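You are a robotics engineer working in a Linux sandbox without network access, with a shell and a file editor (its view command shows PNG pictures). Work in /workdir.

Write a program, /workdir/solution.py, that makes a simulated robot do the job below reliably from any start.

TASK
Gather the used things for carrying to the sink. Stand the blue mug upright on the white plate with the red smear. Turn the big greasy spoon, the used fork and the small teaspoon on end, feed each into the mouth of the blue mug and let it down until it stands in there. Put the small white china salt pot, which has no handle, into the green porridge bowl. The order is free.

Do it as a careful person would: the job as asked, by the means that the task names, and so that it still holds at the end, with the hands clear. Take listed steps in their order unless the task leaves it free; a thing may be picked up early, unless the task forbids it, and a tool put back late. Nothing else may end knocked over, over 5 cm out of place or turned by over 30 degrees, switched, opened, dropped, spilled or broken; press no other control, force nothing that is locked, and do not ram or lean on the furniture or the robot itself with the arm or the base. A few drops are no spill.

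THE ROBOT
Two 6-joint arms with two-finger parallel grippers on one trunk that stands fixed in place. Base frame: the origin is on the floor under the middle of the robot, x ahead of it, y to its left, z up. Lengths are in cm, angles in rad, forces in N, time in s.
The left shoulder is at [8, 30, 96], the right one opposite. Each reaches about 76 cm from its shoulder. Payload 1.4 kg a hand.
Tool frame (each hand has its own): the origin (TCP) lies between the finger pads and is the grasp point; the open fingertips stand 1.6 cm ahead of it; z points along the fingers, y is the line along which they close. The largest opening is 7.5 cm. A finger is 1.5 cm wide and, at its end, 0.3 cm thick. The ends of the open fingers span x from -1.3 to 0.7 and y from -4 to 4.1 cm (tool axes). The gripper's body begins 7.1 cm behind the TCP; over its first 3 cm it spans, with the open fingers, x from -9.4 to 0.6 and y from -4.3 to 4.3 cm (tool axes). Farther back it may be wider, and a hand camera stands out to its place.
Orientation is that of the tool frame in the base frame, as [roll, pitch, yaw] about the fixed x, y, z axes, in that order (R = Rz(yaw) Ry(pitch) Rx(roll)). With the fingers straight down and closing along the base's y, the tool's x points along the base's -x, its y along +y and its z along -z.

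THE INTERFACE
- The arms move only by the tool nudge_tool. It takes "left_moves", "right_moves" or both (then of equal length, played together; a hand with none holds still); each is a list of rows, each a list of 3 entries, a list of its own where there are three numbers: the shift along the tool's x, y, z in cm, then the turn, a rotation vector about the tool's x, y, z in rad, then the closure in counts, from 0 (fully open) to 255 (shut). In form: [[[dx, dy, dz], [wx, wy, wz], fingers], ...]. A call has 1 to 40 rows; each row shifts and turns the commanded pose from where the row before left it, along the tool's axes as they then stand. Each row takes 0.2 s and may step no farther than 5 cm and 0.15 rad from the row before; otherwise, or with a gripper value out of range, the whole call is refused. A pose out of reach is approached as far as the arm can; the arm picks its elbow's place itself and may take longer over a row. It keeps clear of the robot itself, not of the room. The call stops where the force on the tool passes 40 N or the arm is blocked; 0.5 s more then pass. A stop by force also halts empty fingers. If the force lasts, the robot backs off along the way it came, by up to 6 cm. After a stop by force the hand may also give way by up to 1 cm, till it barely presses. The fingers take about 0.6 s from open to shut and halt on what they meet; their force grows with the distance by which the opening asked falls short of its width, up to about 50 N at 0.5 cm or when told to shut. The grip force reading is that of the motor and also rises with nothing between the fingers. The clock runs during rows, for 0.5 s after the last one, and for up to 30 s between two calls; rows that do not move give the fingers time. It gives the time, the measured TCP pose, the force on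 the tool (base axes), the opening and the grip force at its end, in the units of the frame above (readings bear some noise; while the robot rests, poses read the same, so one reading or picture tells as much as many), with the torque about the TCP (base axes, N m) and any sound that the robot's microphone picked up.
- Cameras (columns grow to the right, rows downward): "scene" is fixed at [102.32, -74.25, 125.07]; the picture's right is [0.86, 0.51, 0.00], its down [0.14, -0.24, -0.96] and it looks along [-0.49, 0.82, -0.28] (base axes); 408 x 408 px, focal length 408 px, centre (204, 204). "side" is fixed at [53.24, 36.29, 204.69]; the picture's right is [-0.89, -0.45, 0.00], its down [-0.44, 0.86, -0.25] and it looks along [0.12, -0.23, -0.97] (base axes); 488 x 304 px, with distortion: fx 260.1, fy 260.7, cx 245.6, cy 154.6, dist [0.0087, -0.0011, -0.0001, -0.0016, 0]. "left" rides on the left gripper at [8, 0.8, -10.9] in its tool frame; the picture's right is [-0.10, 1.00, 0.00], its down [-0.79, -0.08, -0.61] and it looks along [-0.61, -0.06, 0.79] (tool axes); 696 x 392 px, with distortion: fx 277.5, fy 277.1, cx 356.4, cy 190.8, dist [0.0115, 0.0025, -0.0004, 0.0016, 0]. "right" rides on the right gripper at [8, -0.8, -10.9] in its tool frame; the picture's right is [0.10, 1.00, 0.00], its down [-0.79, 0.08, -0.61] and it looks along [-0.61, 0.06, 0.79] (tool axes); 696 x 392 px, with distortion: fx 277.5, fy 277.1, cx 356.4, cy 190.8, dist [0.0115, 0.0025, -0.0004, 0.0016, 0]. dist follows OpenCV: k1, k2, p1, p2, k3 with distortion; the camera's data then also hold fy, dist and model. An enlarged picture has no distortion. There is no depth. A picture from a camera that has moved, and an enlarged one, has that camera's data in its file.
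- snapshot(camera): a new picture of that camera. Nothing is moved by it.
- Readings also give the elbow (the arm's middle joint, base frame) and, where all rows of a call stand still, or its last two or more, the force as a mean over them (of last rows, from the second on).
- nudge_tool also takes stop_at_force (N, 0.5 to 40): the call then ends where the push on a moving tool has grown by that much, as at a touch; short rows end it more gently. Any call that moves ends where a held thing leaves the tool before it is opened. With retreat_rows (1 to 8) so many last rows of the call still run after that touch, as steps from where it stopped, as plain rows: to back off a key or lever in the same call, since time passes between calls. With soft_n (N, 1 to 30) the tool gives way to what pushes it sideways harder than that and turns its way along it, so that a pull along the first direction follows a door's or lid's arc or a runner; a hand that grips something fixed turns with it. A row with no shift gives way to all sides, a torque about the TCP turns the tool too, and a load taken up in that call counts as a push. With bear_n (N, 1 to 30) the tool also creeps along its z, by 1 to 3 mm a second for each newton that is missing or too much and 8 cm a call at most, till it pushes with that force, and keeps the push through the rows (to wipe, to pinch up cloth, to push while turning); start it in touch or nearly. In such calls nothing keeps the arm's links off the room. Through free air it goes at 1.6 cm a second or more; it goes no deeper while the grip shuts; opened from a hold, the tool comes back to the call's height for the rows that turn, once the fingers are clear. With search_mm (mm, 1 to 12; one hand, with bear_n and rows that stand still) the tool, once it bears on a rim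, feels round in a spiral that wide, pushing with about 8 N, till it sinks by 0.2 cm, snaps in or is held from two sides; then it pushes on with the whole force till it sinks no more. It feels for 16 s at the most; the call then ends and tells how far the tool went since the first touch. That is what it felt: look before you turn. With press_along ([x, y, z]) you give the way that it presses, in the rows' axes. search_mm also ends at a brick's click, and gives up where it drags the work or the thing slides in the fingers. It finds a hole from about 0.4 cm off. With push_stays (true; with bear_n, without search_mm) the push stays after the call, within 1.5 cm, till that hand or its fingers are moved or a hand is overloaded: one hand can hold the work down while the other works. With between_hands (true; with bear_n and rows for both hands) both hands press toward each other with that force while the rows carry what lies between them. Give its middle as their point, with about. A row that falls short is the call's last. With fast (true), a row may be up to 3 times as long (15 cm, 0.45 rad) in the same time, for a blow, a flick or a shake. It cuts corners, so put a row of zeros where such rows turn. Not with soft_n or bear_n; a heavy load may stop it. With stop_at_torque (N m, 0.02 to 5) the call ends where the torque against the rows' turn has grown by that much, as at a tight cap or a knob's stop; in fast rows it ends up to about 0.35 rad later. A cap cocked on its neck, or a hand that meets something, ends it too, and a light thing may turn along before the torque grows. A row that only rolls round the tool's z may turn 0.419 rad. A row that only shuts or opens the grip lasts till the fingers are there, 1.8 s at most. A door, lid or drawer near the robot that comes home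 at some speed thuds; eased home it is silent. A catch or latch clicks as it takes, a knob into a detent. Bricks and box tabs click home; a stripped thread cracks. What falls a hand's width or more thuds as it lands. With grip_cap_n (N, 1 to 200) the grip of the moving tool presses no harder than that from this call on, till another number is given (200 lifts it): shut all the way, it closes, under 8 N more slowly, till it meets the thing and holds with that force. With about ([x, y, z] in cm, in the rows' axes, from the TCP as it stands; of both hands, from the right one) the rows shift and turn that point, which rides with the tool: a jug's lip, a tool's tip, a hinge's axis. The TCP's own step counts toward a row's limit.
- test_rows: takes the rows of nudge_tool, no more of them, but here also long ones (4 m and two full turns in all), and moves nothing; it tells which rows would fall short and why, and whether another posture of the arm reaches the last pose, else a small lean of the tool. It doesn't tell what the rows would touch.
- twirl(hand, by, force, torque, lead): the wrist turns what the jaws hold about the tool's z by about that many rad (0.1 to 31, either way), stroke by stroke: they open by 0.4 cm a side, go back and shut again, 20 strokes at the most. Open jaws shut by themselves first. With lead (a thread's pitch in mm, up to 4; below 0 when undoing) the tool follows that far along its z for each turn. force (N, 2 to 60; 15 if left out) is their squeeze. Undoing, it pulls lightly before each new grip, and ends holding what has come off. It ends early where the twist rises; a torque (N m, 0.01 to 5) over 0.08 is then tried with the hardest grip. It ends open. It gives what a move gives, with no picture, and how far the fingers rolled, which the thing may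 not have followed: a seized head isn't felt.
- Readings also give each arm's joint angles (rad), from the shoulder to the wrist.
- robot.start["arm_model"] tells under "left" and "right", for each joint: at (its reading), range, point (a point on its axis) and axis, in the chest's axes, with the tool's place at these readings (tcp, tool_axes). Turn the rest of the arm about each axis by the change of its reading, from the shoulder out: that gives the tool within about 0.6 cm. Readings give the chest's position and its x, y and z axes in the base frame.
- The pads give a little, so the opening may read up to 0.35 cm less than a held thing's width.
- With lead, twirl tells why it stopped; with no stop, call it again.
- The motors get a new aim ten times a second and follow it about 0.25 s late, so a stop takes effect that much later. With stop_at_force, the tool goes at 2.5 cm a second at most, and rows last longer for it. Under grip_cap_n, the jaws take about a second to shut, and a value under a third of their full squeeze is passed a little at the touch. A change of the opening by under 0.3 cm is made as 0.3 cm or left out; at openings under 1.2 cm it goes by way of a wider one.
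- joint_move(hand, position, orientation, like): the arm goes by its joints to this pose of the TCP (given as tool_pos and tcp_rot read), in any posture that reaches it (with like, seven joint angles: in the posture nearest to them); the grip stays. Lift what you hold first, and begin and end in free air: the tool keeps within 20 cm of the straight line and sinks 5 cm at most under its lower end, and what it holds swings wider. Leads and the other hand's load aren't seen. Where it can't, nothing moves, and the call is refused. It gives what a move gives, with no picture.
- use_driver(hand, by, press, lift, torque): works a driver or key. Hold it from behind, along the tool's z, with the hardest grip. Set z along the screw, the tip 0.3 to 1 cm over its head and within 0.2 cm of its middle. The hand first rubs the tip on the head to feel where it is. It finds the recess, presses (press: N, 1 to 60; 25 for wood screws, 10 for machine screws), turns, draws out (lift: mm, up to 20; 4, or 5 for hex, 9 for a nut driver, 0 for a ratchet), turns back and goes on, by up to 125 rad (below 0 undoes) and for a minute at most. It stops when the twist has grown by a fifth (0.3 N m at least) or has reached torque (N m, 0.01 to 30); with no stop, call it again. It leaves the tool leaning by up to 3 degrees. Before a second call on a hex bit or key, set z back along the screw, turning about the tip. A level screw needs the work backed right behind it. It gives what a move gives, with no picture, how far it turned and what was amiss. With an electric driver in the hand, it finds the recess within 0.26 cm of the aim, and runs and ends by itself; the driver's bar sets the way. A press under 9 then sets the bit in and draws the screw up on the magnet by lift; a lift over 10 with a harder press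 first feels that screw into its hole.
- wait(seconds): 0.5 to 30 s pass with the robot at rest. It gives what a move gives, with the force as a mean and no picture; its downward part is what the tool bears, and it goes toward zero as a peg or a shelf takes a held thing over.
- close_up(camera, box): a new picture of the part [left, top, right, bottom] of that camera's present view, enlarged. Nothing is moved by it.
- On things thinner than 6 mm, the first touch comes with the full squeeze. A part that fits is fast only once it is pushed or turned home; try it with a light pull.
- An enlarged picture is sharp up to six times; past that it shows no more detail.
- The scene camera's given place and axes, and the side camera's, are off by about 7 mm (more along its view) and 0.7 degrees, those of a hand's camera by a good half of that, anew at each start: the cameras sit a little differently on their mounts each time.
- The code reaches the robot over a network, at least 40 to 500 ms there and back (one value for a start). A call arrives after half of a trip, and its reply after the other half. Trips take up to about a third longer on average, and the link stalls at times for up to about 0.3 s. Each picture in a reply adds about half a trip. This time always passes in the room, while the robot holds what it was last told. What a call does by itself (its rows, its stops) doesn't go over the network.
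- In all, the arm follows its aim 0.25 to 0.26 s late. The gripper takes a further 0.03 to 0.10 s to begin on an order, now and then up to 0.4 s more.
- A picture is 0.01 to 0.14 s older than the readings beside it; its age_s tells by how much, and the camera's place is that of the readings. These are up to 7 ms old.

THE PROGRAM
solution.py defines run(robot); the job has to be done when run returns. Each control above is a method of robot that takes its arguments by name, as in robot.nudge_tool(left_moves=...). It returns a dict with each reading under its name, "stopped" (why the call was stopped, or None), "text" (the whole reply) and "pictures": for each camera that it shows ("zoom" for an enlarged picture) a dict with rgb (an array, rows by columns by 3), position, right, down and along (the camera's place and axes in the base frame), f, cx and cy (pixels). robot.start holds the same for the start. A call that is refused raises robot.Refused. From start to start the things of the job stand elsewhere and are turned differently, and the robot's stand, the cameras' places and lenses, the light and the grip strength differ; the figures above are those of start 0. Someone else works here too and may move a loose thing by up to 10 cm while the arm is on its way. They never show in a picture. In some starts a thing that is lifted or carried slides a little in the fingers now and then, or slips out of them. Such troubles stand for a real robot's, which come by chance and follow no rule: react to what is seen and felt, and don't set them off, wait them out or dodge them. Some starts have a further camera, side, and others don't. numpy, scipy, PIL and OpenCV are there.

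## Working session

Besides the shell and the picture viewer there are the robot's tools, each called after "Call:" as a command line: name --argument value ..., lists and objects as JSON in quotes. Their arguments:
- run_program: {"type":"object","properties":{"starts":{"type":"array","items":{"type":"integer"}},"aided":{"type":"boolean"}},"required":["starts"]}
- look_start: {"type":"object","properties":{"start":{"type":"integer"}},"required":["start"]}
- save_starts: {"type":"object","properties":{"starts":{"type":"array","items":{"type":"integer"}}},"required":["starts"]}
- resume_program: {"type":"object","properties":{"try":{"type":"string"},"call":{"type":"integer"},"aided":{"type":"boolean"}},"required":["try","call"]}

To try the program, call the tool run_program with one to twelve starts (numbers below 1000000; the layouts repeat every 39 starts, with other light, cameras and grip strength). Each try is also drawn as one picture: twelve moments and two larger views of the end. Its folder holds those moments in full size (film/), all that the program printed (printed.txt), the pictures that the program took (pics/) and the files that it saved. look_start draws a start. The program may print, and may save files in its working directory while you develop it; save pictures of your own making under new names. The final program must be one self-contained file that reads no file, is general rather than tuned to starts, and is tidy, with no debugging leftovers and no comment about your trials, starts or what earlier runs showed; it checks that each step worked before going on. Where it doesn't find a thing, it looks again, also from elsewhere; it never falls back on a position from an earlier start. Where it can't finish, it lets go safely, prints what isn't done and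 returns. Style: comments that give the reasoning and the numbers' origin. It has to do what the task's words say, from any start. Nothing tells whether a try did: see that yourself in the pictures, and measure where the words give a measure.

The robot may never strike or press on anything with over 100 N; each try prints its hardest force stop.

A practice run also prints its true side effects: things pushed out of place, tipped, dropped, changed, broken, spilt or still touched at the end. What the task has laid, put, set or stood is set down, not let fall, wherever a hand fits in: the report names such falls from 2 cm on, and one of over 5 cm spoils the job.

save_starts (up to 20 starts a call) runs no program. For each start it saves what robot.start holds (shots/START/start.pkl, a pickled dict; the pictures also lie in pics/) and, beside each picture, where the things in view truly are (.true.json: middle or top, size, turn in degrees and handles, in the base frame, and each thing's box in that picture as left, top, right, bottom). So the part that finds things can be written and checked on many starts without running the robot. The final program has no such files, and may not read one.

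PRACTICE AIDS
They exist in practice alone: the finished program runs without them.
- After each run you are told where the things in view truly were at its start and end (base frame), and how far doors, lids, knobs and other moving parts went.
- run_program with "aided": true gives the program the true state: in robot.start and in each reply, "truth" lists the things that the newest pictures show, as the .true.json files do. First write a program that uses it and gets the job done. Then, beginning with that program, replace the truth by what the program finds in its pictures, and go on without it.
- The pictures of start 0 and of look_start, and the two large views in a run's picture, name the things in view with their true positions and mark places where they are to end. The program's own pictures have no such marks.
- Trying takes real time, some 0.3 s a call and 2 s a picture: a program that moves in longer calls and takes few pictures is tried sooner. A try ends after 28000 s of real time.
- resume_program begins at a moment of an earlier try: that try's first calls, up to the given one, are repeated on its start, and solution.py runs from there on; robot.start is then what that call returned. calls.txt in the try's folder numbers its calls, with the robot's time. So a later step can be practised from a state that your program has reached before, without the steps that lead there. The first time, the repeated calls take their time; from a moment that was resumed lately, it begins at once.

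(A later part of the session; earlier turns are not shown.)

```bash
cd /workdir && cat parts/40_things.py parts/50_plan.py
```

```text
# --------------------------------------------------------------------------------------------
# The things, and finding them
# --------------------------------------------------------------------------------------------

class Vessel:
    """A round piece of china. Its origin is under its middle; a handle points along x."""

    def __init__(self, name, profile, wall, floor, colour, handle=False):
        self.name, self.profile, self.colour = name, np.array(profile, float), colour
        self.wall, self.floor = wall, floor
        self.radius, self.size = self.profile[:, 0].max(), self.profile.max()
        self.lip, self.height = self.profile[-1]
        self.hull = np.vstack([circle(r, z, 16) for r, z in profile])
        self.skin = np.vstack([circle(r, z, 48) for r, z in profile])
        self.bar = np.zeros((0, 3))
        if handle:
            self.bar = subdivide([[4.5, 0, 8.1], [5.9, 0, 7.7], [7.0, 0, 6.2], [7.2, 0, 4.8],
                                  [6.8, 0, 3.2], [5.7, 0, 2.0], [4.5, 0, 1.6]], 1.0)
        rings = np.vstack([circle(r - 0.8, max(z, 0.8), 12)[1:] for r, z in profile[::2]]
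                          + [circle(self.lip - 0.8, self.height - 0.8, 12)[1:], self.bar])
        self.balls = np.c_[rings, np.full(len(rings), 0.8)]
        # Distances from the china, tabled by radius and height in steps of 0.1 cm.
        shell = subdivide([[0, floor], [np.interp(floor, *self.profile.T[::-1]), floor]], 0.05)
        shell = np.vstack([shell, subdivide(profile, 0.05), subdivide(self.profile - [wall, 0], 0.05)])
        table = np.ones((200, 300), bool)
        table[(shell[:, 1] * 10).round().astype(int) + 50, (shell[:, 0] * 10).round().astype(int)] = False
        self.table = ndimage.distance_transform_edt(table) / 10

    def distance(self, points):
        rows, columns = (points[..., 2] * 10 + 50.5).astype(int), (norm(points[..., :2]) * 10 + 0.5).astype(int)
        distance = self.table[np.clip(rows, 0, 199), np.minimum(columns, 299)]
        if len(self.bar):
            distance = np.minimum(distance, ball_distance(points, self.balls[-len(self.bar):]))
        return distance

    def crossed_by(self, lines):
        """Whether lines of closely spaced points pass through the wall."""
        z = lines[..., 2]
        inside = norm(lines[..., :2]) < np.interp(z, *self.profile.T[::-1])
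        return ((inside[:, 1:] != inside[:, :-1]) & (z[:, 1:] < self.height) & (z[:, 1:] > 0)).any(1)

    def outline(self, eye):
        """Silhouette and rim as seen from a point. All of the china is convex."""
        lip = circle(self.lip, self.height - 0.1)
        if not self.wall:  # A plate's foot is hidden in its shadow.
            return segments(lip)
        towards, eye = rot(2, bearing(eye)), vec(norm(eye[:2]), 0, eye[2])
        rays = (self.skin - eye) @ rot(1, np.arctan2(-eye[0], self.height / 2 - eye[2]))
        corners = cv2.convexHull((100 * rays[:, :2] / rays[:, 2:]).astype(np.float32), returnPoints=False)[:, 0]
        lines = [subdivide(self.skin[np.r_[corners, corners[0]]], 0.6)]
        if eye[2] > self.height + 0.1 * eye[0]:  # Seen from above, the near lip stands out too.
            inner = circle(self.lip - self.wall, self.height - 0.05)
            lines += [inner[:9], inner[28:]] + [lip[:8], lip[29:]] * (self.colour != "white")
        return segments(*lines) @ towards.T

    def colour_marks(self):
        """Rings of points, the way they face (outward, upward), a colour, and if it is wanted."""
        around = (circle(self.radius + 1.5, 0, 8), (0.6, 0.8), self.colour, False)
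        if not self.wall:
            return [(circle(0.85 * self.lip, self.height - 0.3, 8), (0, 1), "white", True),
                    (circle(1.8, self.floor, 4), (0, 1), "red", True), around]
        marks = [(circle(self.lip - self.wall - 0.1, self.height - 0.7, 8), (-0.95, 0.3), "white", True)]
        for z in (0.4 * self.height, 0.75 * self.height):
            low, r, high = np.interp([z - 0.5, z, z + 0.5], *self.profile.T[::-1])
            marks.append((circle(r, z, 8), (1, low - high), self.colour, True))
        return marks + [around]


class Cutlery:
    """A spoon or fork lying on its back. Its origin is under its middle, its head along x."""

    THICKNESS = 0.24

    def __init__(self, name, profile, scale=1.0, tines=0.0):
        # The profile gives, from the handle's end on: distance, half the width, height.
        profile = np.array(profile) * scale
        self.name, self.length = name, profile[-1, 0]
        self.size = self.length / 2
        self.profile = profile - [self.size, 0, 0]
        edge = subdivide(self.profile, 0.6 * scale)
        self.edges = segments(edge, edge[::-1] * [1, -1, 1], np.array([edge[0] * [1, -1, 1], edge[0]]))
        if tines:
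            tine = edge[edge[:, 0] > self.size - tines]
            self.edges = np.vstack([self.edges] + [segments(tine * [1, y, 1]) for y in (0.33, -0.33)])
        self.hull = np.vstack([edge, edge * [1, -1, 1]])
        edge = subdivide(self.profile, 0.9)
        centres = np.vstack([edge, edge * [1, -1, 1], edge[edge[:, 1] > 0.8] * [1, 0, 1]])
        self.balls = np.c_[centres, np.full(len(centres), 0.15)]

    def distance(self, points):
        return ball_distance(points, self.balls)

    def point(self, x):
        return vec(x, 0, np.interp(x, self.profile[:, 0], self.profile[:, 2]))

    def lying(self, place, yaw, flipped, ground):
        """Its pose on uneven ground, to within 0.5 cm. It bears on its handle's end and its head."""
        pose = standing(place, 0, yaw)
        low, high = ground(pose(self.point(np.array([-0.75, 0.6]) * self.size))) + flipped * np.array([0.6, 1.8])
        slope = (high - low) / (1.35 * self.size)
        return pose * Pose((low + 0.75 * self.size * slope) * UP, rot(1, -np.arctan(slope)) @ rot(0, np.pi * flipped))

    def leaning(self, yaw, roll):
        """Its pose in the mug: its head slides to one wall, and it lies flat on the opposite rim."""
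        R = rot(1, np.radians(120)) @ rot(0, roll)
        return Pose(R=rot(2, yaw)) * Pose([-2.4, 0, MUG.floor] - R @ vec(self.size, 0, 0.8), R)

    def outline(self, eye):
        """The near edge shows its lower side, the far edge its upper one."""
        near = np.tanh(self.edges[..., 1:2] * eye[1])
        return self.edges - near * np.sign(eye[2]) * self.THICKNESS / 2 * UP


class Fingers:
    """The edges of each open finger that its own camera sees: the pad's two, and the back's."""

    size = 4.0
    EDGES = ([[0.47, 3.78, 1.57], [-0.2, 3.78, 1.68], [-0.9, 3.77, 1.23], [-2.37, 3.74, -0.97], [-3.6, 3.75, -2.85]],
             [[0.51, 3.75, 1.35], [0.93, 3.75, -3.22], [1.18, 3.75, -5.89]],
             [[0.6, 4.01, 1.43], [0.6, 4.52, -1.3], [0.8, 5.33, -3.72], [1.0, 5.85, -5.56]])

    def outline(self, eye):
        return segments(*[subdivide(line, 0.2) * [1, side, 1] for line in self.EDGES for side in (1, -1)])


# Profiles give radius and height; `floor` is the height of the bottom inside.
MUG_PROFILE = [[3.3, 0], [3.75, 0.3], [3.88, 1.0], [3.88, 5.0], [3.88, 9.2], [3.85, 9.5]]
MUG = Vessel("blue mug", MUG_PROFILE, 0.38, 0.7, "blue", handle=True)
COFFEE = Vessel("yellow mug", MUG_PROFILE, 0.38, 0.7, "yellow", handle=True)
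PLATE = Vessel("plate", [[6.0, 0], [9.92, 2.0]], 0, 0.9, "white")
BOWL = Vessel("green bowl", [[3.5, 0], [5.0, 1.2], [6.3, 2.8], [7.1, 4.6], [7.45, 6.8]], 0.35, 1.1, "green")
POT = Vessel("salt pot", [[2.0, 0], [2.7, 0.3], [3.05, 0.9], [3.4, 2.6], [3.57, 4.0], [3.3, 5.5],
                          [2.65, 7.4]], 0.3, 0.5, "white")
SPOON_PROFILE = [[0, 0.25, 0.3], [0.3, 0.52, 0.27], [0.8, 0.62, 0.24], [2.2, 0.61, 0.2], [4.5, 0.56, 0.5],
                 [8.0, 0.42, 1.1], [11.5, 0.28, 1.65], [12.4, 0.33, 1.6], [12.9, 0.85, 1.45],
                 [13.6, 1.45, 1.35], [14.5, 1.83, 1.3], [15.6, 1.97, 1.3], [16.8, 1.8, 1.3],
                 [17.9, 1.3, 1.3], [18.6, 0.7, 1.3], [18.9, 0, 1.3]]
SPOON = Cutlery("big spoon", SPOON_PROFILE)
TEASPOON = Cutlery("teaspoon", SPOON_PROFILE, scale=14.0 / 18.9)
FORK = Cutlery("fork", [[0, 0.2, 0.3], [0.3, 0.48, 0.27], [0.8, 0.56, 0.24], [2.3, 0.55, 0.2],
                        [4.5, 0.5, 0.4], [8.0, 0.38, 0.9], [11.3, 0.25, 1.35], [12.0, 0.45, 1.25],
                        [13.0, 1.0, 0.95], [14.2, 1.25, 0.45], [15.3, 1.22, 0.2], [16.5, 1.18, 0.45],
                        [18.0, 1.1, 1.2], [19.5, 1.05, 2.1]], tines=5.0)
VESSELS, CUTLERY = (PLATE, MUG, BOWL, POT, COFFEE), (TEASPOON, FORK, SPOON)


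def colour_score(thing, places, views):
    """The share of a vessel's marks that have the right colour, were it at each of the places."""
    marks = thing.colour_marks()
    right, weight = np.zeros((2, len(marks), len(places)))
    for view in views:
        tints = {name: tint(view.rgb, name).astype(np.float32) for name in {m[2] for m in marks}}
        near, free = np.flatnonzero(view.may_show(places, thing.size)), view.free
        for k, (ring, (out, up), name, wanted) in enumerate(marks):
            normals = out * ring[1:] * [1, 1, 0] / ring[0, 0] + up * UP
            points = places[near, None] + ring[1:]
            sight, uv = view.pose.p - points, view.project(points)
            facing = np.maximum((sight * normals).sum(-1) / norm(sight) - 0.1, 0) * sample(free, uv)
            has = sample(tints[name], uv)
            right[k, near] += (facing * (has if wanted else 1 - has)).sum(-1)
            weight[k, near] += facing.sum(-1)
    # Marks that are out of sight count as doubtful. One kind that is wrong spoils the whole.
    return np.exp(np.log((right + 0.15) / (weight + 0.5)).mean(0))


def handle_yaw(thing, pose, views):
    """The turn at which a mug's handle has its colour. Over the mug's own body it tells nothing."""
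    yaws = np.radians(np.arange(0, 360, 4))
    bars = standing(pose.p, pose.p[2], yaws)(thing.bar)
    votes = np.zeros(len(yaws))
    for view in views:
        body = np.zeros_like(view.free)
        corners = view.project(pose(thing.hull))
        if corners.min() > -1e4:
            cv2.fillConvexPoly(body, cv2.convexHull(corners.round().astype(np.int32)), 1)
            vote = (2 * tint(view.rgb, thing.colour) - 1.0) * view.free * (1 - body)
            votes += sample(vote.astype(np.float32), view.project(bars)).sum(-1)
    return yaws[ndimage.gaussian_filter1d(votes, 1.5, mode="wrap").argmax()]


def find_vessel(thing, views, places):
    """Colour names the likely places; the outline picks among them. Gives pose and score."""
    colours = colour_score(thing, places, views)
    best, best_score = Pose(places[colours.argmax()]), 0.0
    for _ in range(25):
        k = colours.argmax()
        if colours[k] < 0.3 or best_score > 0.55 * colours[k] ** 0.5:  # No outline scores more.
            break
        colours[norm(places - places[k]) < 3.5] = 0
        pose, score = fit_outline(thing, Pose(places[k]), views, [2.2, 2.2, 0, 0, 0, 0], finest=0.2)
        score *= colour_score(thing, pose.p[None], views)[0] ** 0.5
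        if score > best_score:
            best, best_score = pose, score
    best = fit_outline(thing, best, views, [0.6, 0.6, 0, 0, 0, 0])[0]
    if len(thing.bar):
        best = standing(best.p, best.p[2], handle_yaw(thing, best, views))
    return best, presence(thing, best, views) * colour_score(thing, best.p[None], views)[0] ** 0.5


def ground_edges(views):
    """The views' edges, laid on the map at the height of a handle."""
    total, weight = np.zeros(MAP.shape[:2], np.complex64), np.zeros(MAP.shape[:2], np.float32)
    coarse = MAP[::4, ::4] + 0.8 * UP
    for view in views:
        # Steep, close views count most: the pieces are not flat, and their edges are fine.
        steepness = (view.pose.p[2] - COUNTER) / norm(coarse - view.pose.p)
        trust = view.sees(coarse) * steepness ** 3 * np.minimum(view.scale(coarse) / 9, 1) ** 2
        trust = cv2.resize(trust.astype(np.float32), MAP.shape[1::-1])
        field = view.field(0)
        rows, columns = np.nonzero(norm(field) * view.free > 0.15)
        strength = field[rows, columns, 0] + 1j * field[rows, columns, 1]
        way = np.exp(0.5j * np.angle(strength))
        spots = view.on_level(vec(columns, rows), COUNTER + 0.8)
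        steps = view.on_level(vec(columns + way.real, rows + way.imag), COUNTER + 0.8) - spots
        cells = map_cell(spots).round().astype(int)
        inside = ((cells >= 0) & (cells < MAP.shape[1::-1])).all(1)
        drawn = np.zeros_like(total)
        np.add.at(drawn, (cells[inside, 1], cells[inside, 0]),
                  (np.abs(strength) * np.minimum(norm(steps), 0.3) * np.exp(2j * bearing(steps)))[inside])
        total += trust * drawn
        weight += trust
    return total / np.maximum(weight, 0.3)


def cutlery_candidates(thing, edges, allowed, count=8):
    """The places and turns at which a piece's outline fits the map of edges best."""
    rows, columns = (np.flatnonzero(allowed.any(axis)) for axis in (1, 0))
    window = np.s_[max(rows[0] - 60, 0):rows[-1] + 60, max(columns[0] - 60, 0):columns[-1] + 60]
    shape = [fft.next_fast_len(n) for n in edges[window].shape]
    smooth = ndimage.gaussian_filter(edges[window], 1.0)
    spectrum = fft.fft2(smooth / (np.abs(smooth) + 0.1), shape)  # Faint edges count nearly in full.
    # A line that runs on past the ends is the worktop's front or a joint, and counts against.
    beyond = segments(*[subdivide([[way * (thing.size + 1), y, 0], [way * (thing.size + 5), y, 0]], 0.5)
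                        for way in (1, -1) for y in (0.3, -0.3)])
    weights = np.r_[np.ones(len(thing.edges)), np.full(len(beyond), -0.7 * len(thing.edges) / len(beyond))]
    best, turn = np.zeros((2, *shape))
    for yaw in np.radians(np.arange(0, 180, 3)):
        pieces = np.vstack([thing.edges, beyond]) @ rot(2, yaw).T
        cells = (pieces.mean(1) * MAP_SCALE).round().astype(int)
        template = np.zeros(shape, np.complex64)
        np.add.at(template, (cells[:, 0], cells[:, 1]), weights * np.exp(-2j * bearing(pieces[:, 1] - pieces[:, 0])))
        # Mirroring the template through its middle turns the piece end for end.
        for angle, kernel in ((yaw + np.pi, fft.fft2(template)), (yaw, fft.fft2(template.conj()).conj())):
            response = fft.ifft2(spectrum * kernel).real
            turn[response > best] = angle
            best = np.maximum(best, response)
    places = MAP[window]
    best = best[:places.shape[0], :places.shape[1]] * allowed[window]
    found = []
    for _ in range(count):
        cell = np.unravel_index(best.argmax(), best.shape)
        found.append(standing(places[cell], COUNTER, turn[cell]))
        best[norm(places - places[cell]) < 2.5] = 0
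    return found


def overlap(thing, pose, other, other_pose):
    """Whether a piece of cutlery and another thing would be in the same place."""
    return np.mean(other.distance((other_pose.inv() * pose)(thing.hull)) < 0.7) > 0.3


def find_cutlery(things, views, allowed, taken, ground=None):
    """Pose and score of each piece that is found. Each spot goes to the piece that fits best.

    With `ground` given, a piece may also have fallen onto the plate, or landed face down.
    """
    edges = ground_edges(views)
    fits, found, taken = [], {}, {other: pose for other, pose in taken.items() if not (ground and other is PLATE)}
    for thing in things:
        for guess in cutlery_candidates(thing, edges, allowed):
            for yaw in guess.yaw + np.array([0, np.pi]):  # The flat map does not tell head from handle.
                starts = [standing(guess.p, COUNTER, yaw)]
                starts += [thing.lying(guess.p, yaw, flipped, ground) for flipped in (0, 1) if ground]
                for start in starts:
                    pose, score = fit_outline(thing, start, views, [1.6, 0.6, 0, 0, 0, 0.06], finest=0.15)
                    fits.append((thing, pose, score))
    for thing, pose, _ in sorted(fits, key=lambda fit: -fit[2]):
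        if thing not in found and not any(overlap(thing, pose, *other) for other in taken.items()):
            free = ground is not None
            pose = fit_outline(thing, pose, views, [0.4, 0.4, 0.7 * free, 0.3 * free, 0.08 * free, 0.03])[0]
            taken[thing], found[thing] = pose, (pose, presence(thing, pose, views))
    return found


# --------------------------------------------------------------------------------------------
# Room to move
# --------------------------------------------------------------------------------------------

class Room:
    """What one arm has to keep clear of.

    That is the worktop up to `floor`, the known things, the robot, and everything outside
    the polygon `bounds`, where tall things may stand that have not been looked at.
    """

    def __init__(self, bounds, things, balls, floor=COUNTER):
        self.walls = ConvexHull(bounds).equations
        self.things = [(thing, pose.inv()) for thing, pose in things.items()]
        self.balls, self.floor = balls, floor

    def clearance(self, balls, tips=0):
        """The least room around some balls. The first `tips` of them may touch the worktop."""
        centres = balls[..., :3]
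        room = centres[..., 2] - self.floor
        room[..., :tips] = np.inf
        room = np.minimum(room, -(centres[..., :2] @ self.walls[:, :2].T + self.walls[:, 2]).max(-1)
                          + balls[..., 3])
        for thing, back in self.things:
            local = back(centres)
            near = norm(local) < thing.size + 12
            room[near] = np.minimum(room[near], thing.distance(local[near]))
        return (np.minimum(room, ball_distance(centres, self.balls)) - balls[..., 3]).min(-1)


def optimise(cost, size, guess=None):
    """Minimises a function on the unit cube: random points, then ever closer kin of the best.

    A guess is kept if it is nearly as good, so that a plan does not change without need.
    """
    points = RANDOM.random((3000 * size, size))
    costs = cost(points)
    for width in np.geomspace(0.2, 0.02, max(6, size)):
        best = np.argsort(costs)[:40]
        changes = width * RANDOM.normal(size=(800, size)) * (RANDOM.random((800, size)) < 0.5)
        fresh = np.clip(points[RANDOM.choice(best, 800)] + changes, 0, 1)
        points, costs = np.vstack([points[best], fresh]), np.r_[costs[best], cost(fresh)]
    if guess is not None and cost(guess[None])[0] < costs.min() + 1:
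        return cost(guess[None])[0], guess
    return costs.min(), points[costs.argmin()]


def find_path(start, goal, spread, room_at, margin=2.0):
    """A short polyline between two states along which `room_at` stays above the margin.

    States are scaled so that a unit is about a centimetre. Random states near the straight
    line make a graph, and only the links of its shortest route are ever tested. Close to an
    end that has less room than the margin, that end's room is enough.
    """
    ends = np.array([start, goal])
    end_room = np.minimum(room_at(ends), margin) - 0.25

    def free(states):
        needed = end_room + 0.15 * norm(states[:, None] - ends)
        return room_at(states) >= np.minimum(needed.min(1), margin)

    if free(subdivide(ends, 1.0)).all():
        return ends
    for width in (0.4, 1.0, 2.0):
        share = np.clip(RANDOM.uniform(-0.3, 1.3, (700, 1)), 0, 1)
        nodes = start + share * (goal - start) + width * spread * RANDOM.normal(
            size=(700, len(start))) * RANDOM.uniform(0.2, 1, (700, 1))
        nodes = np.vstack([ends, nodes[free(nodes)][:70]])
        costs, tested = norm(nodes[:, None] - nodes) + 4, set()
        for _ in range(400):
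            before = dijkstra(costs, indices=0, return_predecessors=True)[1]
            if before[1] < 0:
                break
            route = [1]
            while route[0] != 0:
                route.insert(0, before[route[0]])
            for i, j in zip(route, route[1:]):
                if (i, j) not in tested and not free(subdivide(nodes[[i, j]], 1.0)).all():
                    costs[i, j] = costs[j, i] = 0
                    break
                tested.add((i, j))
            else:
                return nodes[route]
    raise Setback("there is no free way")
```

```bash
cd /workdir && cat parts/60_world.py
```

```text
# --------------------------------------------------------------------------------------------
# The workplace: getting about in it, and looking around
# --------------------------------------------------------------------------------------------

# About how far the hand moves for a radian of each joint.
JOINT_LEVER = np.array([45.0, 45, 35, 24, 18, 12])
# Folded up over its base and turned outward, an arm is out of the way and out of the pictures.
PARKED = np.array([-0.6, -0.55, 1.75, 1.3, np.pi / 2, 0])
TALLEST = COUNTER + 9.5  # The mugs are the tallest things near the worktop's front.
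SURE, CLEAR = 0.24, 0.37  # A thing that is there scores 0.3 to 0.7 on its outline, a chance fit 0.1 to 0.2.
HOMES = {POT: BOWL, MUG: PLATE, FORK: MUG, SPOON: MUG, TEASPOON: MUG}


class Workplace:
    def __init__(self, robot):
        self.link = Link(robot)
        self.arms = [Arm(self.link, name) for name in ("left", "right")]
        self.cameras = [FixedCamera(name, picture) for name, picture in robot.start["pictures"].items()
                        if name in ("scene", "side")]
        self.poses = {}  # Where each thing was last seen, unless it is in a hand or in the mug.
        self.missing = set(VESSELS + CUTLERY)  # Things that have to be searched for.
        self.in_mug = {}  # The poses of cutlery that stands in the mug, relative to it.
        self.stone = self.worktop = None  # Spots of bare worktop, and the polygon around them.
        places = vec(*grid(np.arange(0.0, 95), np.arange(-105.0, 105)), COUNTER)
        self.places = places[self.reach(places) < 82]

    def partner(self, arm):
        return self.arms[arm is self.arms[0]]

    def reach(self, points):
        return np.minimum(*[norm((points - arm.base)[..., :2]) for arm in self.arms])

    def off_stone(self, points):
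        """How far points lie outside the part of the worktop that has been seen."""
        return (points[..., :2] @ self.worktop[:, :2].T + self.worktop[:, 2]).max(-1)

    def ground(self, points):
        """The height of what lies under some points: the worktop, or the plate."""
        apart = norm((points - self.poses.get(PLATE, Pose()).p)[..., :2])
        return COUNTER + np.interp(apart, [6.5, PLATE.lip], [PLATE.floor, PLATE.height]) * (apart < PLATE.lip + 0.3)

    # ---- moving

    def room(self, arm, without=None, floor=COUNTER, near=50, partner_at=None, berth=4):
        """The room for an arm: `near` around the arms' bases, and as far as the things of the job."""
        partner = self.partner(arm)
        bounds = [each.base + circle(near, 0, 16) for each in self.arms]
        bounds += [pose.p + circle(20 if thing is PLATE else thing.size + 3, 0, 8)
                   for thing, pose in self.poses.items()]
        # The trunk: a mast between the shoulders, and the bench that they stand on.
        balls = [vec(-4, 0, np.arange(90, 150, 5), 6), vec(*grid([-2, 8], np.arange(-35, 36, 7)), 84, 8),
                 vec(*arm.base[:2], [92, 97], 6)]
        # Balls miss the corners of the housings, so the other arm gets a wide berth.
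        balls += [partner.balls(q, partner.gap) + [0, 0, 0, berth] for q in partner_at or [partner.joints]]
        if partner.load:
            balls.append(carry_balls(partner.pose * partner.grasp, partner.load.balls))
        if MUG in self.poses:
            for thing, pose in self.in_mug.items():
                handle = carry_balls(pose, thing.balls)
                balls.append(carry_balls(self.poses[MUG], handle[handle[:, 2] > MUG.height]))
        things = {thing: pose for thing, pose in self.poses.items() if thing is not without}
        return Room(np.vstack(bounds)[:, :2], things, np.vstack(balls), floor)

    @staticmethod
    def hand_room(arm, room, q, gap, tips=0):
        """Clearance of an arm at some joint angles, from the room and from itself."""
        balls = arm.balls(q, gap)
        hand, upper_arm = balls[..., :-LINK_COUNT, None, :], balls[..., None, -3:, :]
        apart = norm((hand - upper_arm)[..., :3]) - (hand + upper_arm)[..., 3]
        return np.minimum(room.clearance(balls[..., :-3, :], tips), apart.min((-1, -2)))

    def room_at(self, arm, room, q):
        """Clearance of an arm and its load."""
        clearance = self.hand_room(arm, room, q, arm.gap)
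        if arm.load:
            load = carry_balls(arm.fk(q) * arm.grasp, arm.load.balls)
            clearance = np.minimum(clearance, room.clearance(load))
        return clearance

    def travel(self, arm, goal, room=None):
        """Goes to some joint angles, around whatever is in the way."""
        room = room or self.room(arm)

        def room_at(states):
            q = states / JOINT_LEVER
            limit = np.minimum(q - JOINT_LOW, JOINT_HIGH - q).min(-1)
            return np.minimum(self.room_at(arm, room, q), 4 + 100 * limit)

        path = find_path(arm.joints * JOINT_LEVER, goal * JOINT_LEVER, np.full(6, 14.0), room_at)
        arm.follow(path[1:] / JOINT_LEVER)

    def carry(self, arm, goal):
        """Takes the load to a pose. China goes by a way on which it stays upright."""
        if arm.load in CUTLERY:
            return self.travel(arm, arm.ik(goal * arm.grasp.inv())[0])
        room, start = self.room(arm), arm.pose * arm.grasp

        def solve(states):  # The load's place, and its turn at a lever of 15 cm.
            turned = Pose(states[:, :3], Rotation.from_rotvec(states[:, 3:] / 15).as_matrix() @ start.R)
            return arm.ik(turned * arm.grasp.inv())

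        def room_at(states):
            q, margin = solve(states)
            return np.minimum(self.room_at(arm, room, q), 3 + 100 * margin)

        path = find_path(np.r_[start.p, 0, 0, 0], np.r_[goal.p, 15 * (goal * start.inv()).turn()],
                         np.array([10, 10, 5, 0, 0, 4]), room_at, 3.0)  # A load sags as the arm stretches.
        arm.follow(solve(subdivide(path, 0.5))[0], 2.5)

    def withdraw(self, arm):
        """Raises an empty hand from the shoulder till it is above the things, and parks it."""
        q = arm.joints - np.linspace(0, 0.5, 21)[:, None] * [0, 1, 0, 0, 0, 0]
        hand = arm.balls(q, arm.gap)[:, :-LINK_COUNT]
        steps = np.count_nonzero((hand[..., 2] - hand[..., 3]).min(1) < TALLEST + 1)
        if steps:
            arm.follow(q[:steps + 1], 2.5)
        self.park(arm)

    def park(self, arm):
        if np.abs(arm.joints - PARKED).max() > 0.05:
            self.travel(arm, PARKED, self.room(arm, floor=TALLEST, near=54))

    # ---- looking

    def take(self, source, box=None):
        """A new view, enlarged if a box is given, with the robot masked out of it."""
        if box is None:
            picture = self.link.call("snapshot", camera=source.name)["pictures"][source.name]
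        else:
            picture = self.link.call("close_up", camera=source.name, box=box)["pictures"]["zoom"]
        view = View(source, picture)
        view.vessels = {thing: pose for thing, pose in self.poses.items()
                        if thing in VESSELS and thing not in self.missing}
        view.vessels.update({arm.load: arm.pose * arm.grasp for arm in self.arms if arm.load in VESSELS})
        for arm in self.arms:
            if arm is not source:
                view.hide_balls(arm.balls(arm.joints, arm.gap))
                continue
            for side in (1, -1):
                finger = np.array([[0.6, 0, 1.9], [-1.3, 0, 1.9], [0.6, 0.5, 1.9], [1.3, 2.5, -4.0],
                                   [1.3, 2.5, -6.2], [-6, 0, -4], [-9, 0, -6], [-9, 2, -6]])
                view.hide_hull(arm.pose((finger + [0, arm.gap / 2, 0]) * [1, side, 1]), 8)
            view.hide_hull(arm.pose(vec(*grid([0.9, -9], [-4.8, 4.8], [-5.3, -8.5]))), 8)
        return view

    def zoom(self, source, points):
        """An enlarged view of some points, at 20 pixels to the cm or less; None if none show."""
        view = source.preview()
        uv, size = view.project(points), np.array(view.rgb.shape[1::-1])
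        inside = ((uv > 0) & (uv < size)).all(1)
        if inside.mean() < 0.15:
            return None
        low, high = uv[inside].min(0) - 3, uv[inside].max(0) + 3
        share = max(((high - low) / size).max(), view.scale(points[inside].mean(0)) / 20, 1 / 6)
        if share > 0.8:
            return self.take(source)
        middle = np.clip((low + high) / 2, share * size / 2, size - share * size / 2)
        return self.take(source, np.r_[middle - share * size / 2, middle + share * size / 2].round().astype(int).tolist())

    def glance(self, points, worker=None):
        """Views of some points and 3 cm around them, from all cameras as they stand."""
        around = np.vstack([points + way for way in circle(3.0, 0, 4)])
        views = [view for source in self.cameras + self.arms if (view := self.zoom(source, around))]
        for view in views:
            if view.source is worker:  # It is fixed to the jaws, whatever errors the arm has.
                view.doubt = 0.15
        return views

    def tiles(self, camera, area):
        """Up to six enlarged views that cover an area of the worktop at 9 pixels to the cm."""
        view, views = camera.preview(), []
        size = np.array(view.rgb.shape[1::-1])
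        area = area[view.sees(area)]
        uv, left = view.project(area), np.ones(len(area), bool)
        halves = size / 2 / np.clip(9 / view.scale(area), 1, 6)[:, None]
        middles = np.clip(uv, halves, size - halves)
        covers = (np.abs(uv - middles[:, None]) < 0.96 * halves[:, None]).all(-1)
        while len(views) < 6 and left.sum() > 0.04 * len(area):
            k = (covers & left).sum(1).argmax()
            left &= ~covers[k]
            box = np.r_[middles[k] - halves[k], middles[k] + halves[k]]
            views.append(self.take(camera, box.round().astype(int).tolist()))
        return views

    def viewpoints(self, arm, room, points, steepest, farthest):
        """Random postures that are clear, and how well the hand's camera sees each point from each."""

        def covers(eyes, points):
            local = eyes.inv()(points)
            across, down = np.moveaxis(local[..., :2] / np.maximum(local[..., 2:], 1e-3), -1, 0)
            # The picture is free above the fingertips, and lower down to the sides of the hand.
            free = (np.abs(across) < 1.1) & (down > -0.62) & (down < np.maximum(np.abs(across) - 0.5, -0.2))
            steep = (eyes.p[:, 2:] - points[:, 2]) / norm(local)
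            return free * (norm(local) < farthest) * np.clip((steep - steepest) / 0.15 + 0.5, 0, 1)

        q = RANDOM.uniform([-1.3, -0.7, 0.5, -0.2, 0.7, -2.0], [1.3, 1.1, 2.4, 1.48, 2.45, 2.0], (60000, 6))
        tools = arm.fk(q)
        above = (tools.p[:, 2] > room.floor + 3) & (tools.p[:, 2] < 130)
        q, eyes = q[above], tools[above] * arm.mount
        promise = covers(eyes, RANDOM.choice(points, 24)).mean(1) * RANDOM.uniform(0.3, 1, len(q))
        q = np.vstack([arm.joints, q[np.argsort(-promise)[:1500]]])
        q = q[self.room_at(arm, room, q) > 3]
        return q, covers(arm.fk(q) * arm.mount, points)

    def sweep(self, arm, area, unseen, least, most):
        """Views of an area from one hand, each the one that shows most that is still unseen."""
        room = self.room(arm, floor=TALLEST + 1.5, near=54)
        q, covers = self.viewpoints(arm, room, area, 0.65, 45)
        chosen, views = [], []
        while len(chosen) < min(most, len(q)):
            gains = covers @ (unseen + 0.05)
            # Unlike postures are what tells one joint's error from another's.
            for k in chosen:
                gains *= np.minimum(norm((q - q[k])[:, 3:]), 1.0)
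            new = (covers[gains.argmax()] * unseen).mean()
            if gains.max() == 0 or (len(chosen) >= least and new < 0.025):
                break
            chosen.append(gains.argmax())
            unseen *= 1 - 0.8 * covers[chosen[-1]]
        while chosen:
            k = min(chosen, key=lambda k: norm((q[k] - arm.joints) * JOINT_LEVER))
            chosen.remove(k)
            self.travel(arm, q[k], room)
            views.append(self.take(arm))
        self.park(arm)
        return views

    def watch(self, worker, postures, points):
        """Aims the idle hand's camera at some points, keeping clear of where the worker will go."""
        arm = self.partner(worker)
        postures = [(1 - share) * worker.joints + share * postures[0] for share in (0, 0.3, 0.6)] + postures
        q, covers = self.viewpoints(arm, self.room(arm, floor=TALLEST + 3, partner_at=postures), points, 0.15, 70)
        if len(q) == 0:
            return self.travel(arm, PARKED)
        eyes = (arm.fk(q) * arm.mount).p
        # Lines of sight to a few of the points, all but their ends, have to be free.
        aims = points[np.linspace(0, len(points) - 1, 5).astype(int)]
        lines = eyes[:, None, None] + np.linspace(0.3, 0.88, 10)[:, None] * (aims - eyes[:, None])[:, :, None]
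        room = self.room(arm, near=90, partner_at=postures[-1:], berth=0)
        free = (room.clearance(np.pad(lines, [(0, 0)] * 3 + [(0, 1)])) > 0.5).mean(1)
        # A view at right angles to the scene camera's tells what that one cannot.
        ways = np.vstack([self.cameras[0].preview().pose.p, eyes]) - points.mean(0)
        ways /= norm(ways)[:, None]
        stretch = norm((arm.fk(q).p - arm.base)[:, :2])
        merit = (covers.mean(1) * free * (1.3 - 0.5 * (ways[1:] @ ways[0]) ** 2 + 0.3 * ways[1:, 2])
                 - np.maximum(stretch - 25, 0) / 80 - norm((q - arm.joints) * JOINT_LEVER) / 400)
        self.travel(arm, q[merit.argmax()])

    def fit_mount(self, arm, views):
        """Finds where the camera sits from the fingers, which stay put while the room blurs away."""
        mean = View(arm, self.link.robot.start["pictures"][arm.name])
        mean.pose = arm.given_mount
        mean.fields = {0: np.mean([edge_field(view.rgb) for view in views], 0)}
        fits = [fit_outline(Fingers(), Pose(), [mean], [1.0, 1.0, 2.0, 0, 0, 0], Pose(R=mean.pose.R), 0.02)
                for _ in range(4)]
        arm.mount = max(fits, key=lambda fit: fit[1])[0].inv() * arm.given_mount

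    def survey(self):
        """Lifts the hands, looks the worktop over, calibrates and finds the things."""
        for arm in self.arms:
            # The hands may begin beside the worktop and below it: first straight up.
            # They lean back on the way, as the wrist cannot point straight down up there.
            tool = arm.pose
            if tool.p[2] < TALLEST + 3:
                arm.glide(Pose(vec(*tool.p[:2], TALLEST + 4), tool.R @ rot(1, -0.3)), speed=3.5)
            self.park(arm)
        for camera in self.cameras:
            camera.overview = self.take(camera)
        # The plate lies amid the other things. Without it, all in reach is searched.
        plate, score = find_vessel(PLATE, [camera.overview for camera in self.cameras], self.places)
        area = self.places[(self.places[:, :2] % 3 == 0).all(1)]
        area = area[(self.reach(area) > 22) & (self.reach(area) < 76)]
        if score > 0.05:
            area = area[norm(area - plate.p) < 50]
            area = area[(area - plate.p)[:, :2] @ plate.p[:2] > -25 * norm(plate.p[:2])]
        groups = [self.tiles(camera, area) for camera in self.cameras]
        unseen = (self.reach(area) < 62) * 1.0
        for arm in self.arms:
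            views = self.sweep(arm, area, unseen, 6, 10)
            if views:
                self.fit_mount(arm, views)
            groups += [[view] for view in views]
        self.stone = calibrate([group for group in groups if group])
        self.worktop = ConvexHull(self.stone[:, :2]).equations
        self.search(VESSELS + CUTLERY, sum(groups, []), plate.p, 200, fallen=False)

    def search(self, things, views, centre, radius, fallen):
        """Finds missing things in some views, within a radius of a point."""

        def allowed(points):
            return (self.off_stone(points) < 7) & (norm((points - centre)[..., :2]) < radius)

        def note(thing, pose, score):
            if score > SURE:
                self.poses[thing] = pose
                self.missing.discard(thing)
                for view in views if thing in VESSELS else ():
                    view.vessels[thing] = pose

        for thing in [thing for thing in things if thing in VESSELS]:
            places = self.places[allowed(self.places)]
            for other, pose in self.known().items():
                apart = norm((places - pose.p)[:, :2])
                if other is HOMES.get(thing):
                    places[apart < other.radius, 2] = pose.p[2] + other.floor
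                elif other in VESSELS and HOMES.get(other) is not thing:
                    places = places[apart > other.radius + 2]
            if len(places):
                note(thing, *find_vessel(thing, views, places))
        pieces, cells = [thing for thing in things if thing in CUTLERY], allowed(MAP) & (self.reach(MAP) < 76)
        if pieces and cells.any():
            for thing, fit in find_cutlery(pieces, views, cells, self.known(), self.ground if fallen else None).items():
                note(thing, *fit)

    def known(self):
        return {thing: pose for thing, pose in self.poses.items() if thing not in self.missing}

    def seek(self, thing):
        """Looks for a missing thing from new places: as far as it may have been moved, then all over."""
        free = [arm for arm in self.arms if not arm.load]
        for arm in free:
            self.withdraw(arm)
        for radius, most in ((12, 2), (24, 4), (200, 8))[0 if thing in self.poses else 2:]:
            centre = self.poses.get(thing, Pose()).p
            area = self.places[(self.places[:, :2] % 3 == 0).all(1)]
            area = area[(self.off_stone(area) < 7) & (norm((area - centre)[:, :2]) < radius + thing.size)]
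            views, unseen = sum([self.tiles(camera, area) for camera in self.cameras], []), np.ones(len(area))
            for arm in free if len(area) else ():
                views += self.sweep(arm, area, unseen, 1, most)
            self.search([thing], views, centre, radius, fallen=True)
            if thing in self.missing and thing in CUTLERY and MUG in self.known():
                if norm((centre - self.poses[MUG].p)[:2]) < 8:  # It was let go or lost over the mug.
                    self.find_in_mug(thing, views)
            if thing not in self.missing:
                return
        raise Setback(f"the {thing.name} cannot be found")

    def find_in_mug(self, thing, views):
        """Notes a missing piece as being in the mug if its handle shows there."""
        mug = self.poses[MUG]
        guesses = [mug * thing.leaning(yaw, roll) for yaw in np.radians(np.arange(0, 360, 20)) for roll in (0, np.pi)]
        fits = [fit_outline(thing, guess, views, [0, 0, 0, 0.1, 0.1, 0.2], mug, 0.15) for guess in guesses]
        pose, score = track(thing, max(fits, key=lambda fit: fit[1])[0], views, [0.6, 0.6, 0.6, 0.05, 0.05, 0.1], mug)
        if score > SURE:
            self.in_mug[thing] = mug.inv() * pose
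            self.missing.discard(thing)
            del self.poses[thing]

    def confirm(self, thing, views):
        """Checks that a thing is still about where it was. Gives its pose as the working hand has it.

        Its height is left a little free, as the hand may be higher or lower than it is thought.
        """
        old, askew = self.poses[thing], self.poses[thing].tilt > 0.02
        spread = [1.5, 1.5, 0.4, 0, 0, 0] if thing in VESSELS else [1, 1, 0.4, 0.15 * askew, 0.05 * askew, 0.08]
        pose, score = track(thing, old, views, spread)
        if score < SURE:
            self.missing.add(thing)
            raise Setback(f"the {thing.name} is not where it was")
        if thing is MUG:
            pose = standing(pose.p, pose.p[2], handle_yaw(thing, pose, views))
        self.poses[thing] = Pose(vec(*pose.p[:2], old.p[2]), pose.R)
        self.missing.discard(thing)
        return pose
```

```bash
cd /workdir && cat parts/70_holds.py parts/80_job.py
```

```text
# --------------------------------------------------------------------------------------------
# Ways to hold the things
#
# `tools` maps points of the unit cube to tool poses and their costs; `heading` is the bearing
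# of the thing from the arm. The jaws come at `opening`, and have the thing if they halt within
# `widths`. `slack` is how far it may have shifted and turned in them, in the tool's axes.
# --------------------------------------------------------------------------------------------

def span(share, low, high):
    return low + share * (high - low)


def barrier(x):
    """A cost that is small for ample x, 1 at x = 1, and 8 where nothing is left."""
    return np.where(x > 0.25, 1 / np.maximum(x, 0.25), 8 - 16 * x)


def placed(R, tool_point, at):
    """The tool poses with the given axes that bring a point of the hand to some places."""
    return Pose(at - (R @ np.asarray(tool_point, float)[..., None])[..., 0], R)


class RimHold:
    """The mug is wider than the jaws open, so they pinch its wall, to the left or the right."""

    opening, widths, lift = 3.2, (0.15, 1.9), 3.8
    slack = [0.8, 0.5, 0.8, 0.15, 0.2, 0.15]

    @staticmethod
    def tools(thing, pose, heading, ground, u):
        yaw, tilt, side = heading + span(u[:, 0], -1.3, 1.3), span(u[:, 1], 0.3, 1.22), np.sign(u[:, 2] - 0.5)
        # The flat inner pad spans a chord of 3.9 cm. The flatter the hand, the less deep it dips.
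        front, slope = 1.9 - 1.45 * tilt, np.tan(tilt + 0.095)
        depth = np.minimum(2.3, (3.9 - front) / slope)
        corner = vec((depth * slope - front) / 2, 3.4 * side, thing.height - depth)
        tools = standing(pose.p, pose.p[..., 2], yaw) * placed(pointing(0, tilt), [0.47, 0, 1.57], corner)
        from_handle = np.abs(wrap(yaw + side * np.pi / 2 - pose.yaw))
        return tools, (np.maximum(tilt - 0.6, 0) / 0.5) ** 2 + barrier((from_handle - 0.7) / 0.15)

    @staticmethod
    def way_out(tools):
        return 4.0 * UP


class EarHold:
    """A pinch on the mug's handle: enough to draw a far mug nearer."""

    opening, widths, lift = 3.2, (0.4, 2.7), 0.5

    @classmethod
    def tools(cls, thing, pose, heading, ground, u):
        k = (u[:, 0] * 5.99).astype(int) + 1  # The handle's upper half.
        R = pointing(heading - pose.yaw + span(u[:, 1], -0.9, 0.9), span(u[:, 2], 0.6, 1.55))
        tools = placed(R @ rot(2, span(u[:, 3], -1.6, 1.6)), [-0.3, 0, 0.5], thing.bar[k])
        askew = (tools.R[..., 1] * (thing.bar[k + 1] - thing.bar[k - 1])).sum(-1) / 2
        balls = carry_balls(tools, hand_balls(cls.opening))
        clearance = (thing.distance(balls[..., :3]) - balls[..., 3]).min(-1)
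        return pose * tools, (askew / 0.3) ** 2 + barrier(clearance / 0.3)

    @staticmethod
    def way_out(tools):
        return -4.0 * tools.R[..., 2]


class FlankHold(EarHold):
    """For a far mug with its handle turned away: the fingertips meet its wall 1.6 cm short of
    its middle, where it is just narrow enough for them."""

    opening, widths = FULL_GAP, (5.3, 7.42)

    @classmethod
    def tools(cls, thing, pose, heading, ground, u):
        tools = placed(pointing(0, span(u[:, 1], 0.9, 1.4)), [-0.2, 0, 1.68], vec(-1.6, 0, span(u[:, 2], 5, 8.6)))
        tools = Pose(R=rot(2, heading - pose.yaw + span(u[:, 0], -0.6, 0.6))) * tools
        balls = carry_balls(tools, hand_balls(cls.opening))
        clearance = (ball_distance(balls[..., :3], thing.balls[-len(thing.bar):]) - balls[..., 3]).min(-1)
        return pose * tools, 0.5 + barrier(clearance / 0.5)


class BellyHold:
    """The pot just fits between the jaws, with 0.2 cm a side to spare at its belly.

    The lower they take it, the farther it can slide before it is lost; the higher, the flatter
    the hand can lie, and the farther it reaches. It is too round for a turn to show or matter.
    """

    opening, widths, lift = FULL_GAP, (4.8, 7.35), 3.0
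    slack = [1.0, 0.3, 1.0, 0.02, 0.1, 0.02]

    @staticmethod
    def tools(thing, pose, heading, ground, u):
        yaw, tilt, height = heading + span(u[:, 0], -1.3, 1.3), span(u[:, 1], 0, 1.4), span(u[:, 2], 4.9, 6.8)
        tools = standing(pose.p, pose.p[..., 2], yaw) * placed(pointing(0, tilt), [-0.1, 0, 0.9], vec(0, 0, height))
        return tools, 1.5 * u[:, 2] ** 2 + 0.2 * tilt

    @staticmethod
    def way_out(tools):
        return 2.0 * UP - 4.0 * tools.R[..., 2]


class HandleHold:
    """Cutlery is taken across its handle, with the fingertips down on what it lies on."""

    opening, widths, lift = 2.8, (0.1, 1.8), 4.0
    slack = [2.0, 0.4, 0.5, 0.15, 0.3, 0.08]
    TIPS = np.array([[x, y, z] for x, z in ((0.47, 1.57), (-0.2, 1.68), (-0.9, 1.23)) for y in (-1.5, 1.5)])

    @classmethod
    def tools(cls, thing, pose, heading, ground, u):
        point = pose(thing.point(span(u[:, :1], -0.75, 0.25) * thing.size))[:, 0]
        pitch, roll = span(u[:, 1], -0.9, 0.9), span(u[:, 2], -0.5, 0.5)
        R = rot(2, pose.yaw) @ rot(0, roll) @ pointing(np.pi * (u[:, 3] > 0.5), pitch)
        floor = ground(point[:, None] + R[:, None, :, 1] * [[-1.8], [0], [1.8]]).max(-1)
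        # The handle comes to lie between the pads, as far above their ends as above the floor.
        height, lowest = point[:, 2] - floor, (R[:, 2] @ cls.TIPS.T).min(-1)
        tools = placed(R, vec(-0.2, 0, (height + lowest + 0.2 * R[:, 2, 0]) / R[:, 2, 2]), point)
        # Jaws that lean sideways must still reach below the handle with the higher finger.
        bite = np.minimum(height, 1.7) - 1.5 * np.abs(np.sin(roll))
        cost = barrier(bite / 0.25) + (roll / 0.35) ** 2 + (pitch / 0.9) ** 2 + np.maximum(height - 2.5, 0) ** 2
        # Over the plate the plan stops short, and touch does the rest.
        return tools.shifted(np.outer(floor > COUNTER, 0.9 * UP)), cost + 0.7 * (floor > COUNTER)

    @staticmethod
    def way_out(tools):
        return 1.5 * UP - 3.0 * tools.R[..., 2]


HOLDS = {MUG: RimHold, POT: BellyHold, TEASPOON: HandleHold, FORK: HandleHold, SPOON: HandleHold}


# --------------------------------------------------------------------------------------------
# Planning the grasps
# --------------------------------------------------------------------------------------------

WORKABLE = 9.0  # Plans that cost more than this have a joint or a clearance at its limit.


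class Planner(Workplace):
    """A plan is a point of the unit cube. Its stops are the places that the hand passes:
    each has tool poses, an opening, and the thing's poses if that needs room too."""

    def strain(self, arm, thing, cost, stops):
        """Adds the cost of joints near their limits and of tight room to that of some plans.

        Room is costly to test, so that only the likelier plans are.
        """
        room = self.room(arm, without=thing, partner_at=[PARKED])
        solved = [arm.ik(tools) for tools, _, _ in stops]
        cost = cost + barrier(np.min([margin for _, margin in solved], 0) / 0.04)
        likely = np.argsort(cost + 2 * RANDOM.random(len(cost)))[:250]
        hand, load = np.full((2, len(likely)), np.inf)
        for (q, _), (_, gap, poses) in zip(solved, stops):
            hand = np.minimum(hand, self.hand_room(arm, room, q[likely], gap, TIP_COUNT))
            if poses is not None:
                load = np.minimum(load, room.clearance(carry_balls(poses[likely], thing.balls), len(thing.balls)))
        total = cost + 1000
        total[likely] = cost[likely] + barrier(hand / 0.5) + barrier(load / 0.4)
        return total

    def picking(self, arm, thing, hold, pose, u):
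        """Tool poses for taking a thing up, their costs, and the stops on the way."""
        tools, cost = hold.tools(thing, pose, bearing(pose.p - arm.base), self.ground, u)
        ways = (0, hold.way_out(tools), hold.lift * UP)
        return tools, cost, [(tools.shifted(way), hold.opening, None) for way in ways]

    @staticmethod
    def lowering(hold, grasps, goals, ways):
        """The stops on the way to some goals, and on the way out."""
        tools = goals * grasps.inv()
        stops = [(tools.shifted(way), hold.opening, None) for way in (0, hold.way_out(tools))]
        return stops + [(tools.shifted(way), hold.widths[0] + 1, goals.shifted(way)) for way in ways]

    def homing(self, thing, hold, grasps, u):
        """Poses for a thing in its home and 3 cm over its rim, their costs, and the stops on the way."""
        home = HOMES[thing]
        floor, rise = self.poses[home].p + home.floor * UP, (home.height - home.floor + 3) * UP
        off = vec(*span(u[:, :2], -1, 1).T, 0)
        if thing in VESSELS:
            # Leaning a little, or off the middle, brings a far home within reach. The bowl's
            # bottom is flat for 0.9 cm around the pot's foot, and then rises by one in two.
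            room, slope, lean = (1.5, 0, 0.08) if thing is MUG else (2.5, 0.5, 0.26)
            leans, off = Pose.of(vec(0, 0, 0, *span(u[:, 2:4], -lean, lean).T, 0)), room * off
            raised = 0.8 * thing.radius * np.sin(leans.tilt) + slope * np.maximum(norm(off) - 0.9, 0)
            goals = (leans * standing([0, 0], 0, span(u[:, 4], -4, 4))).shifted(floor + off + vec(0, 0, raised))
            cost = (norm(off) / 1.6) ** 2 + (leans.tilt / lean) ** 2
            ways = [UP + share * (rise - UP + 0.8 * off) for share in (0, 0.4, 0.7, 1)]
        else:
            # Head down, or its weight would lever a long piece out over the rim. All lean away
            # from the robot, and each stands nearer than the last, so that they nest.
            swerve, lean = span(u[:, 2], -1.0, 1.0), span(u[:, 3], 0.1, 0.45)
            away = rot(2, bearing(floor) + swerve)
            foot = off * [1.2, 1.5, 0] - [0.3 + 0.9 * len(self.in_mug), 0, 0]
            goals = placed(away @ rot(1, lean + np.pi / 2) @ rot(0, span(u[:, 4], -4, 4)),
                           thing.point(thing.size), floor + (away @ foot[..., None])[..., 0])
            cost = swerve ** 2 + ((lean - 0.25) / 0.25) ** 2 + 0.7 * off[:, 0] ** 2
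            ways = [1.6 * UP, 4 * UP, 7.5 * UP, rise]
        return goals, goals.shifted(ways[-1]), cost, self.lowering(hold, grasps, goals, ways)

    def direct_cost(self, arm, thing, pose, u):
        """The cost of taking a thing up and straight to its home; a plan has nine numbers."""
        tools, pick_cost, pick_stops = self.picking(arm, thing, HOLDS[thing], pose, u[:, :4])
        home_cost, home_stops = self.homing(thing, HOLDS[thing], tools.inv() * pose, u[:, 4:])[2:]
        return self.strain(arm, thing, pick_cost + home_cost, pick_stops + home_stops)

    def plan_grasp(self, thing):
        """Arm and tool pose that lead straight home, or else any that take the thing up, or None."""
        pose, hold, plans = self.poses[thing], HOLDS[thing], []
        for arm in self.arms:
            cost, u = optimise(lambda u: self.strain(arm, thing, *self.picking(arm, thing, hold, pose, u)[1:]), 4)
            if cost < WORKABLE:
                plans.append((cost + 6, arm, u))  # Putting down and taking anew is worth 6.
                cost, u = optimise(lambda u: self.direct_cost(arm, thing, pose, u), 9)
                plans += [(cost, arm, u[:4])] * bool(cost < WORKABLE)
        if not plans:
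            return None
        _, arm, u = min(plans, key=lambda plan: plan[0])
        return arm, self.picking(arm, thing, hold, pose, u[None])[0][0]

    def plan_draw(self):
        """Arm, hold, tool pose and the slide that bring the mug within 66 cm, in easy reach."""
        pose = self.poses[MUG]

        def drawing(arm, hold, u):
            tools, cost, stops = self.picking(arm, MUG, hold, pose, u[:, :4])
            slides = rot(2, bearing(arm.base - pose.p) + span(u[:, 4], -1.2, 1.2))[..., 0] * span(u[:, 5:], 4, 14)
            cost = cost + np.maximum(norm((pose.p + slides - arm.base)[:, :2]) - 66, 0) / 2 + norm(slides) / 20
            ways = [-share * slides for share in (0, 0.25, 0.5, 0.75)]
            stops += self.lowering(hold, tools.inv() * pose, pose.shifted(slides), ways)
            return self.strain(arm, MUG, cost, stops), tools, slides

        plans = [(*optimise(lambda u: drawing(arm, hold, u)[0], 6), arm, hold)
                 for arm in self.arms for hold in (EarHold, FlankHold)]
        cost, u, arm, hold = min(plans, key=lambda plan: plan[0])
        if cost > 1.5 * WORKABLE:
            raise Setback(f"no hand gets at the {MUG.name}")
        _, tools, slides = drawing(arm, hold, u[None])
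        return arm, hold, tools[0], slides[0]

    def plan_slide(self, arm, thing, pose):
        """The shortest level move after which a thing can be lifted: it may lie under the plate's rim."""
        slides = vec(*grid(np.arange(-4, 4.1, 0.5), np.arange(-4, 4.1, 0.5)), 0)
        balls = carry_balls(pose.shifted(slides[:, None] + np.arange(1.3, 3.5, 0.5)[:, None] * UP), thing.balls)
        clearance = self.room(arm).clearance(balls, len(thing.balls)).min(-1)
        reachable = arm.ik(arm.pose.shifted(slides))[1] > 0
        return slides[(norm(slides) + 10 * np.maximum(0.9 - clearance, 0) - 20 * reachable).argmin()]

    def plan_homing(self, arm, guess=None):
        """Cost, plan, and the poses in and over its home, for a load as it is held."""

        def homing(u):
            return self.homing(arm.load, arm.hold, arm.grasp, u)

        cost, u = optimise(lambda u: self.strain(arm, arm.load, *homing(u)[2:]), 5, guess)
        goals, aboves = homing(u[None])[:2]
        return cost, u, goals[0], aboves[0]

    def plan_rest(self, arm):
        """A pose on bare worktop for a load, from which one of the hands can take it home."""
        thing, here = arm.load, (arm.pose * arm.grasp).p
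        cells = np.ones(MAP.shape[:2], bool)
        cells[tuple(map_cell(self.stone).astype(int).T[::-1])] = False
        unknown = (ndimage.distance_transform_edt(cells) / MAP_SCALE).astype(np.float32)

        def resting(u, taker):
            rests = standing(here[:2] + span(u[:, :2], -30, 30), COUNTER, span(u[:, 2], -4, 4))
            if not taker:  # Held askew, a thing may have to be put down askew.
                roll = np.pi if thing in CUTLERY else 0.3
                rests = rests * Pose(R=rot(1, span(u[:, 3], -0.3, 0.3)) @ rot(0, span(u[:, 4], -roll, roll)))
                rests = rests.shifted(vec(0, 0, COUNTER - rests(thing.hull)[..., 2].min(-1)))
            under = rests(thing.hull[::5])
            # Spots that were matched lie about 1.5 cm apart wherever the stone is bare.
            cost = np.maximum(sample(unknown, map_cell(under)) - 1.5, 0).mean(1) + rests.p[:, 2] - COUNTER
            cost += np.maximum(self.off_stone(under).max(1) + 2, 0) + norm(rests.p - here) / 60 + rests.tilt
            cost = self.strain(arm, thing, cost, self.lowering(arm.hold, arm.grasp, rests, (0, 4 * UP)))
            if taker:
                likely, unlikely = np.split(np.argsort(cost), [250])
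                cost[likely] += self.direct_cost(taker, thing, rests[likely], u[likely, 3:])
                cost[unlikely] += 1000
            return cost, rests

        plans = [(*optimise(lambda u: resting(u, taker)[0], 12), taker) for taker in self.arms]
        cost, u, taker = min(plans, key=lambda plan: plan[0])
        if cost > 2 * WORKABLE:
            (cost, u), taker = optimise(lambda u: resting(u, None)[0], 5), None
        if cost > 2 * WORKABLE:
            raise Setback(f"there is no place to put the {thing.name} down")
        return resting(u[None], taker)[1][0]
```

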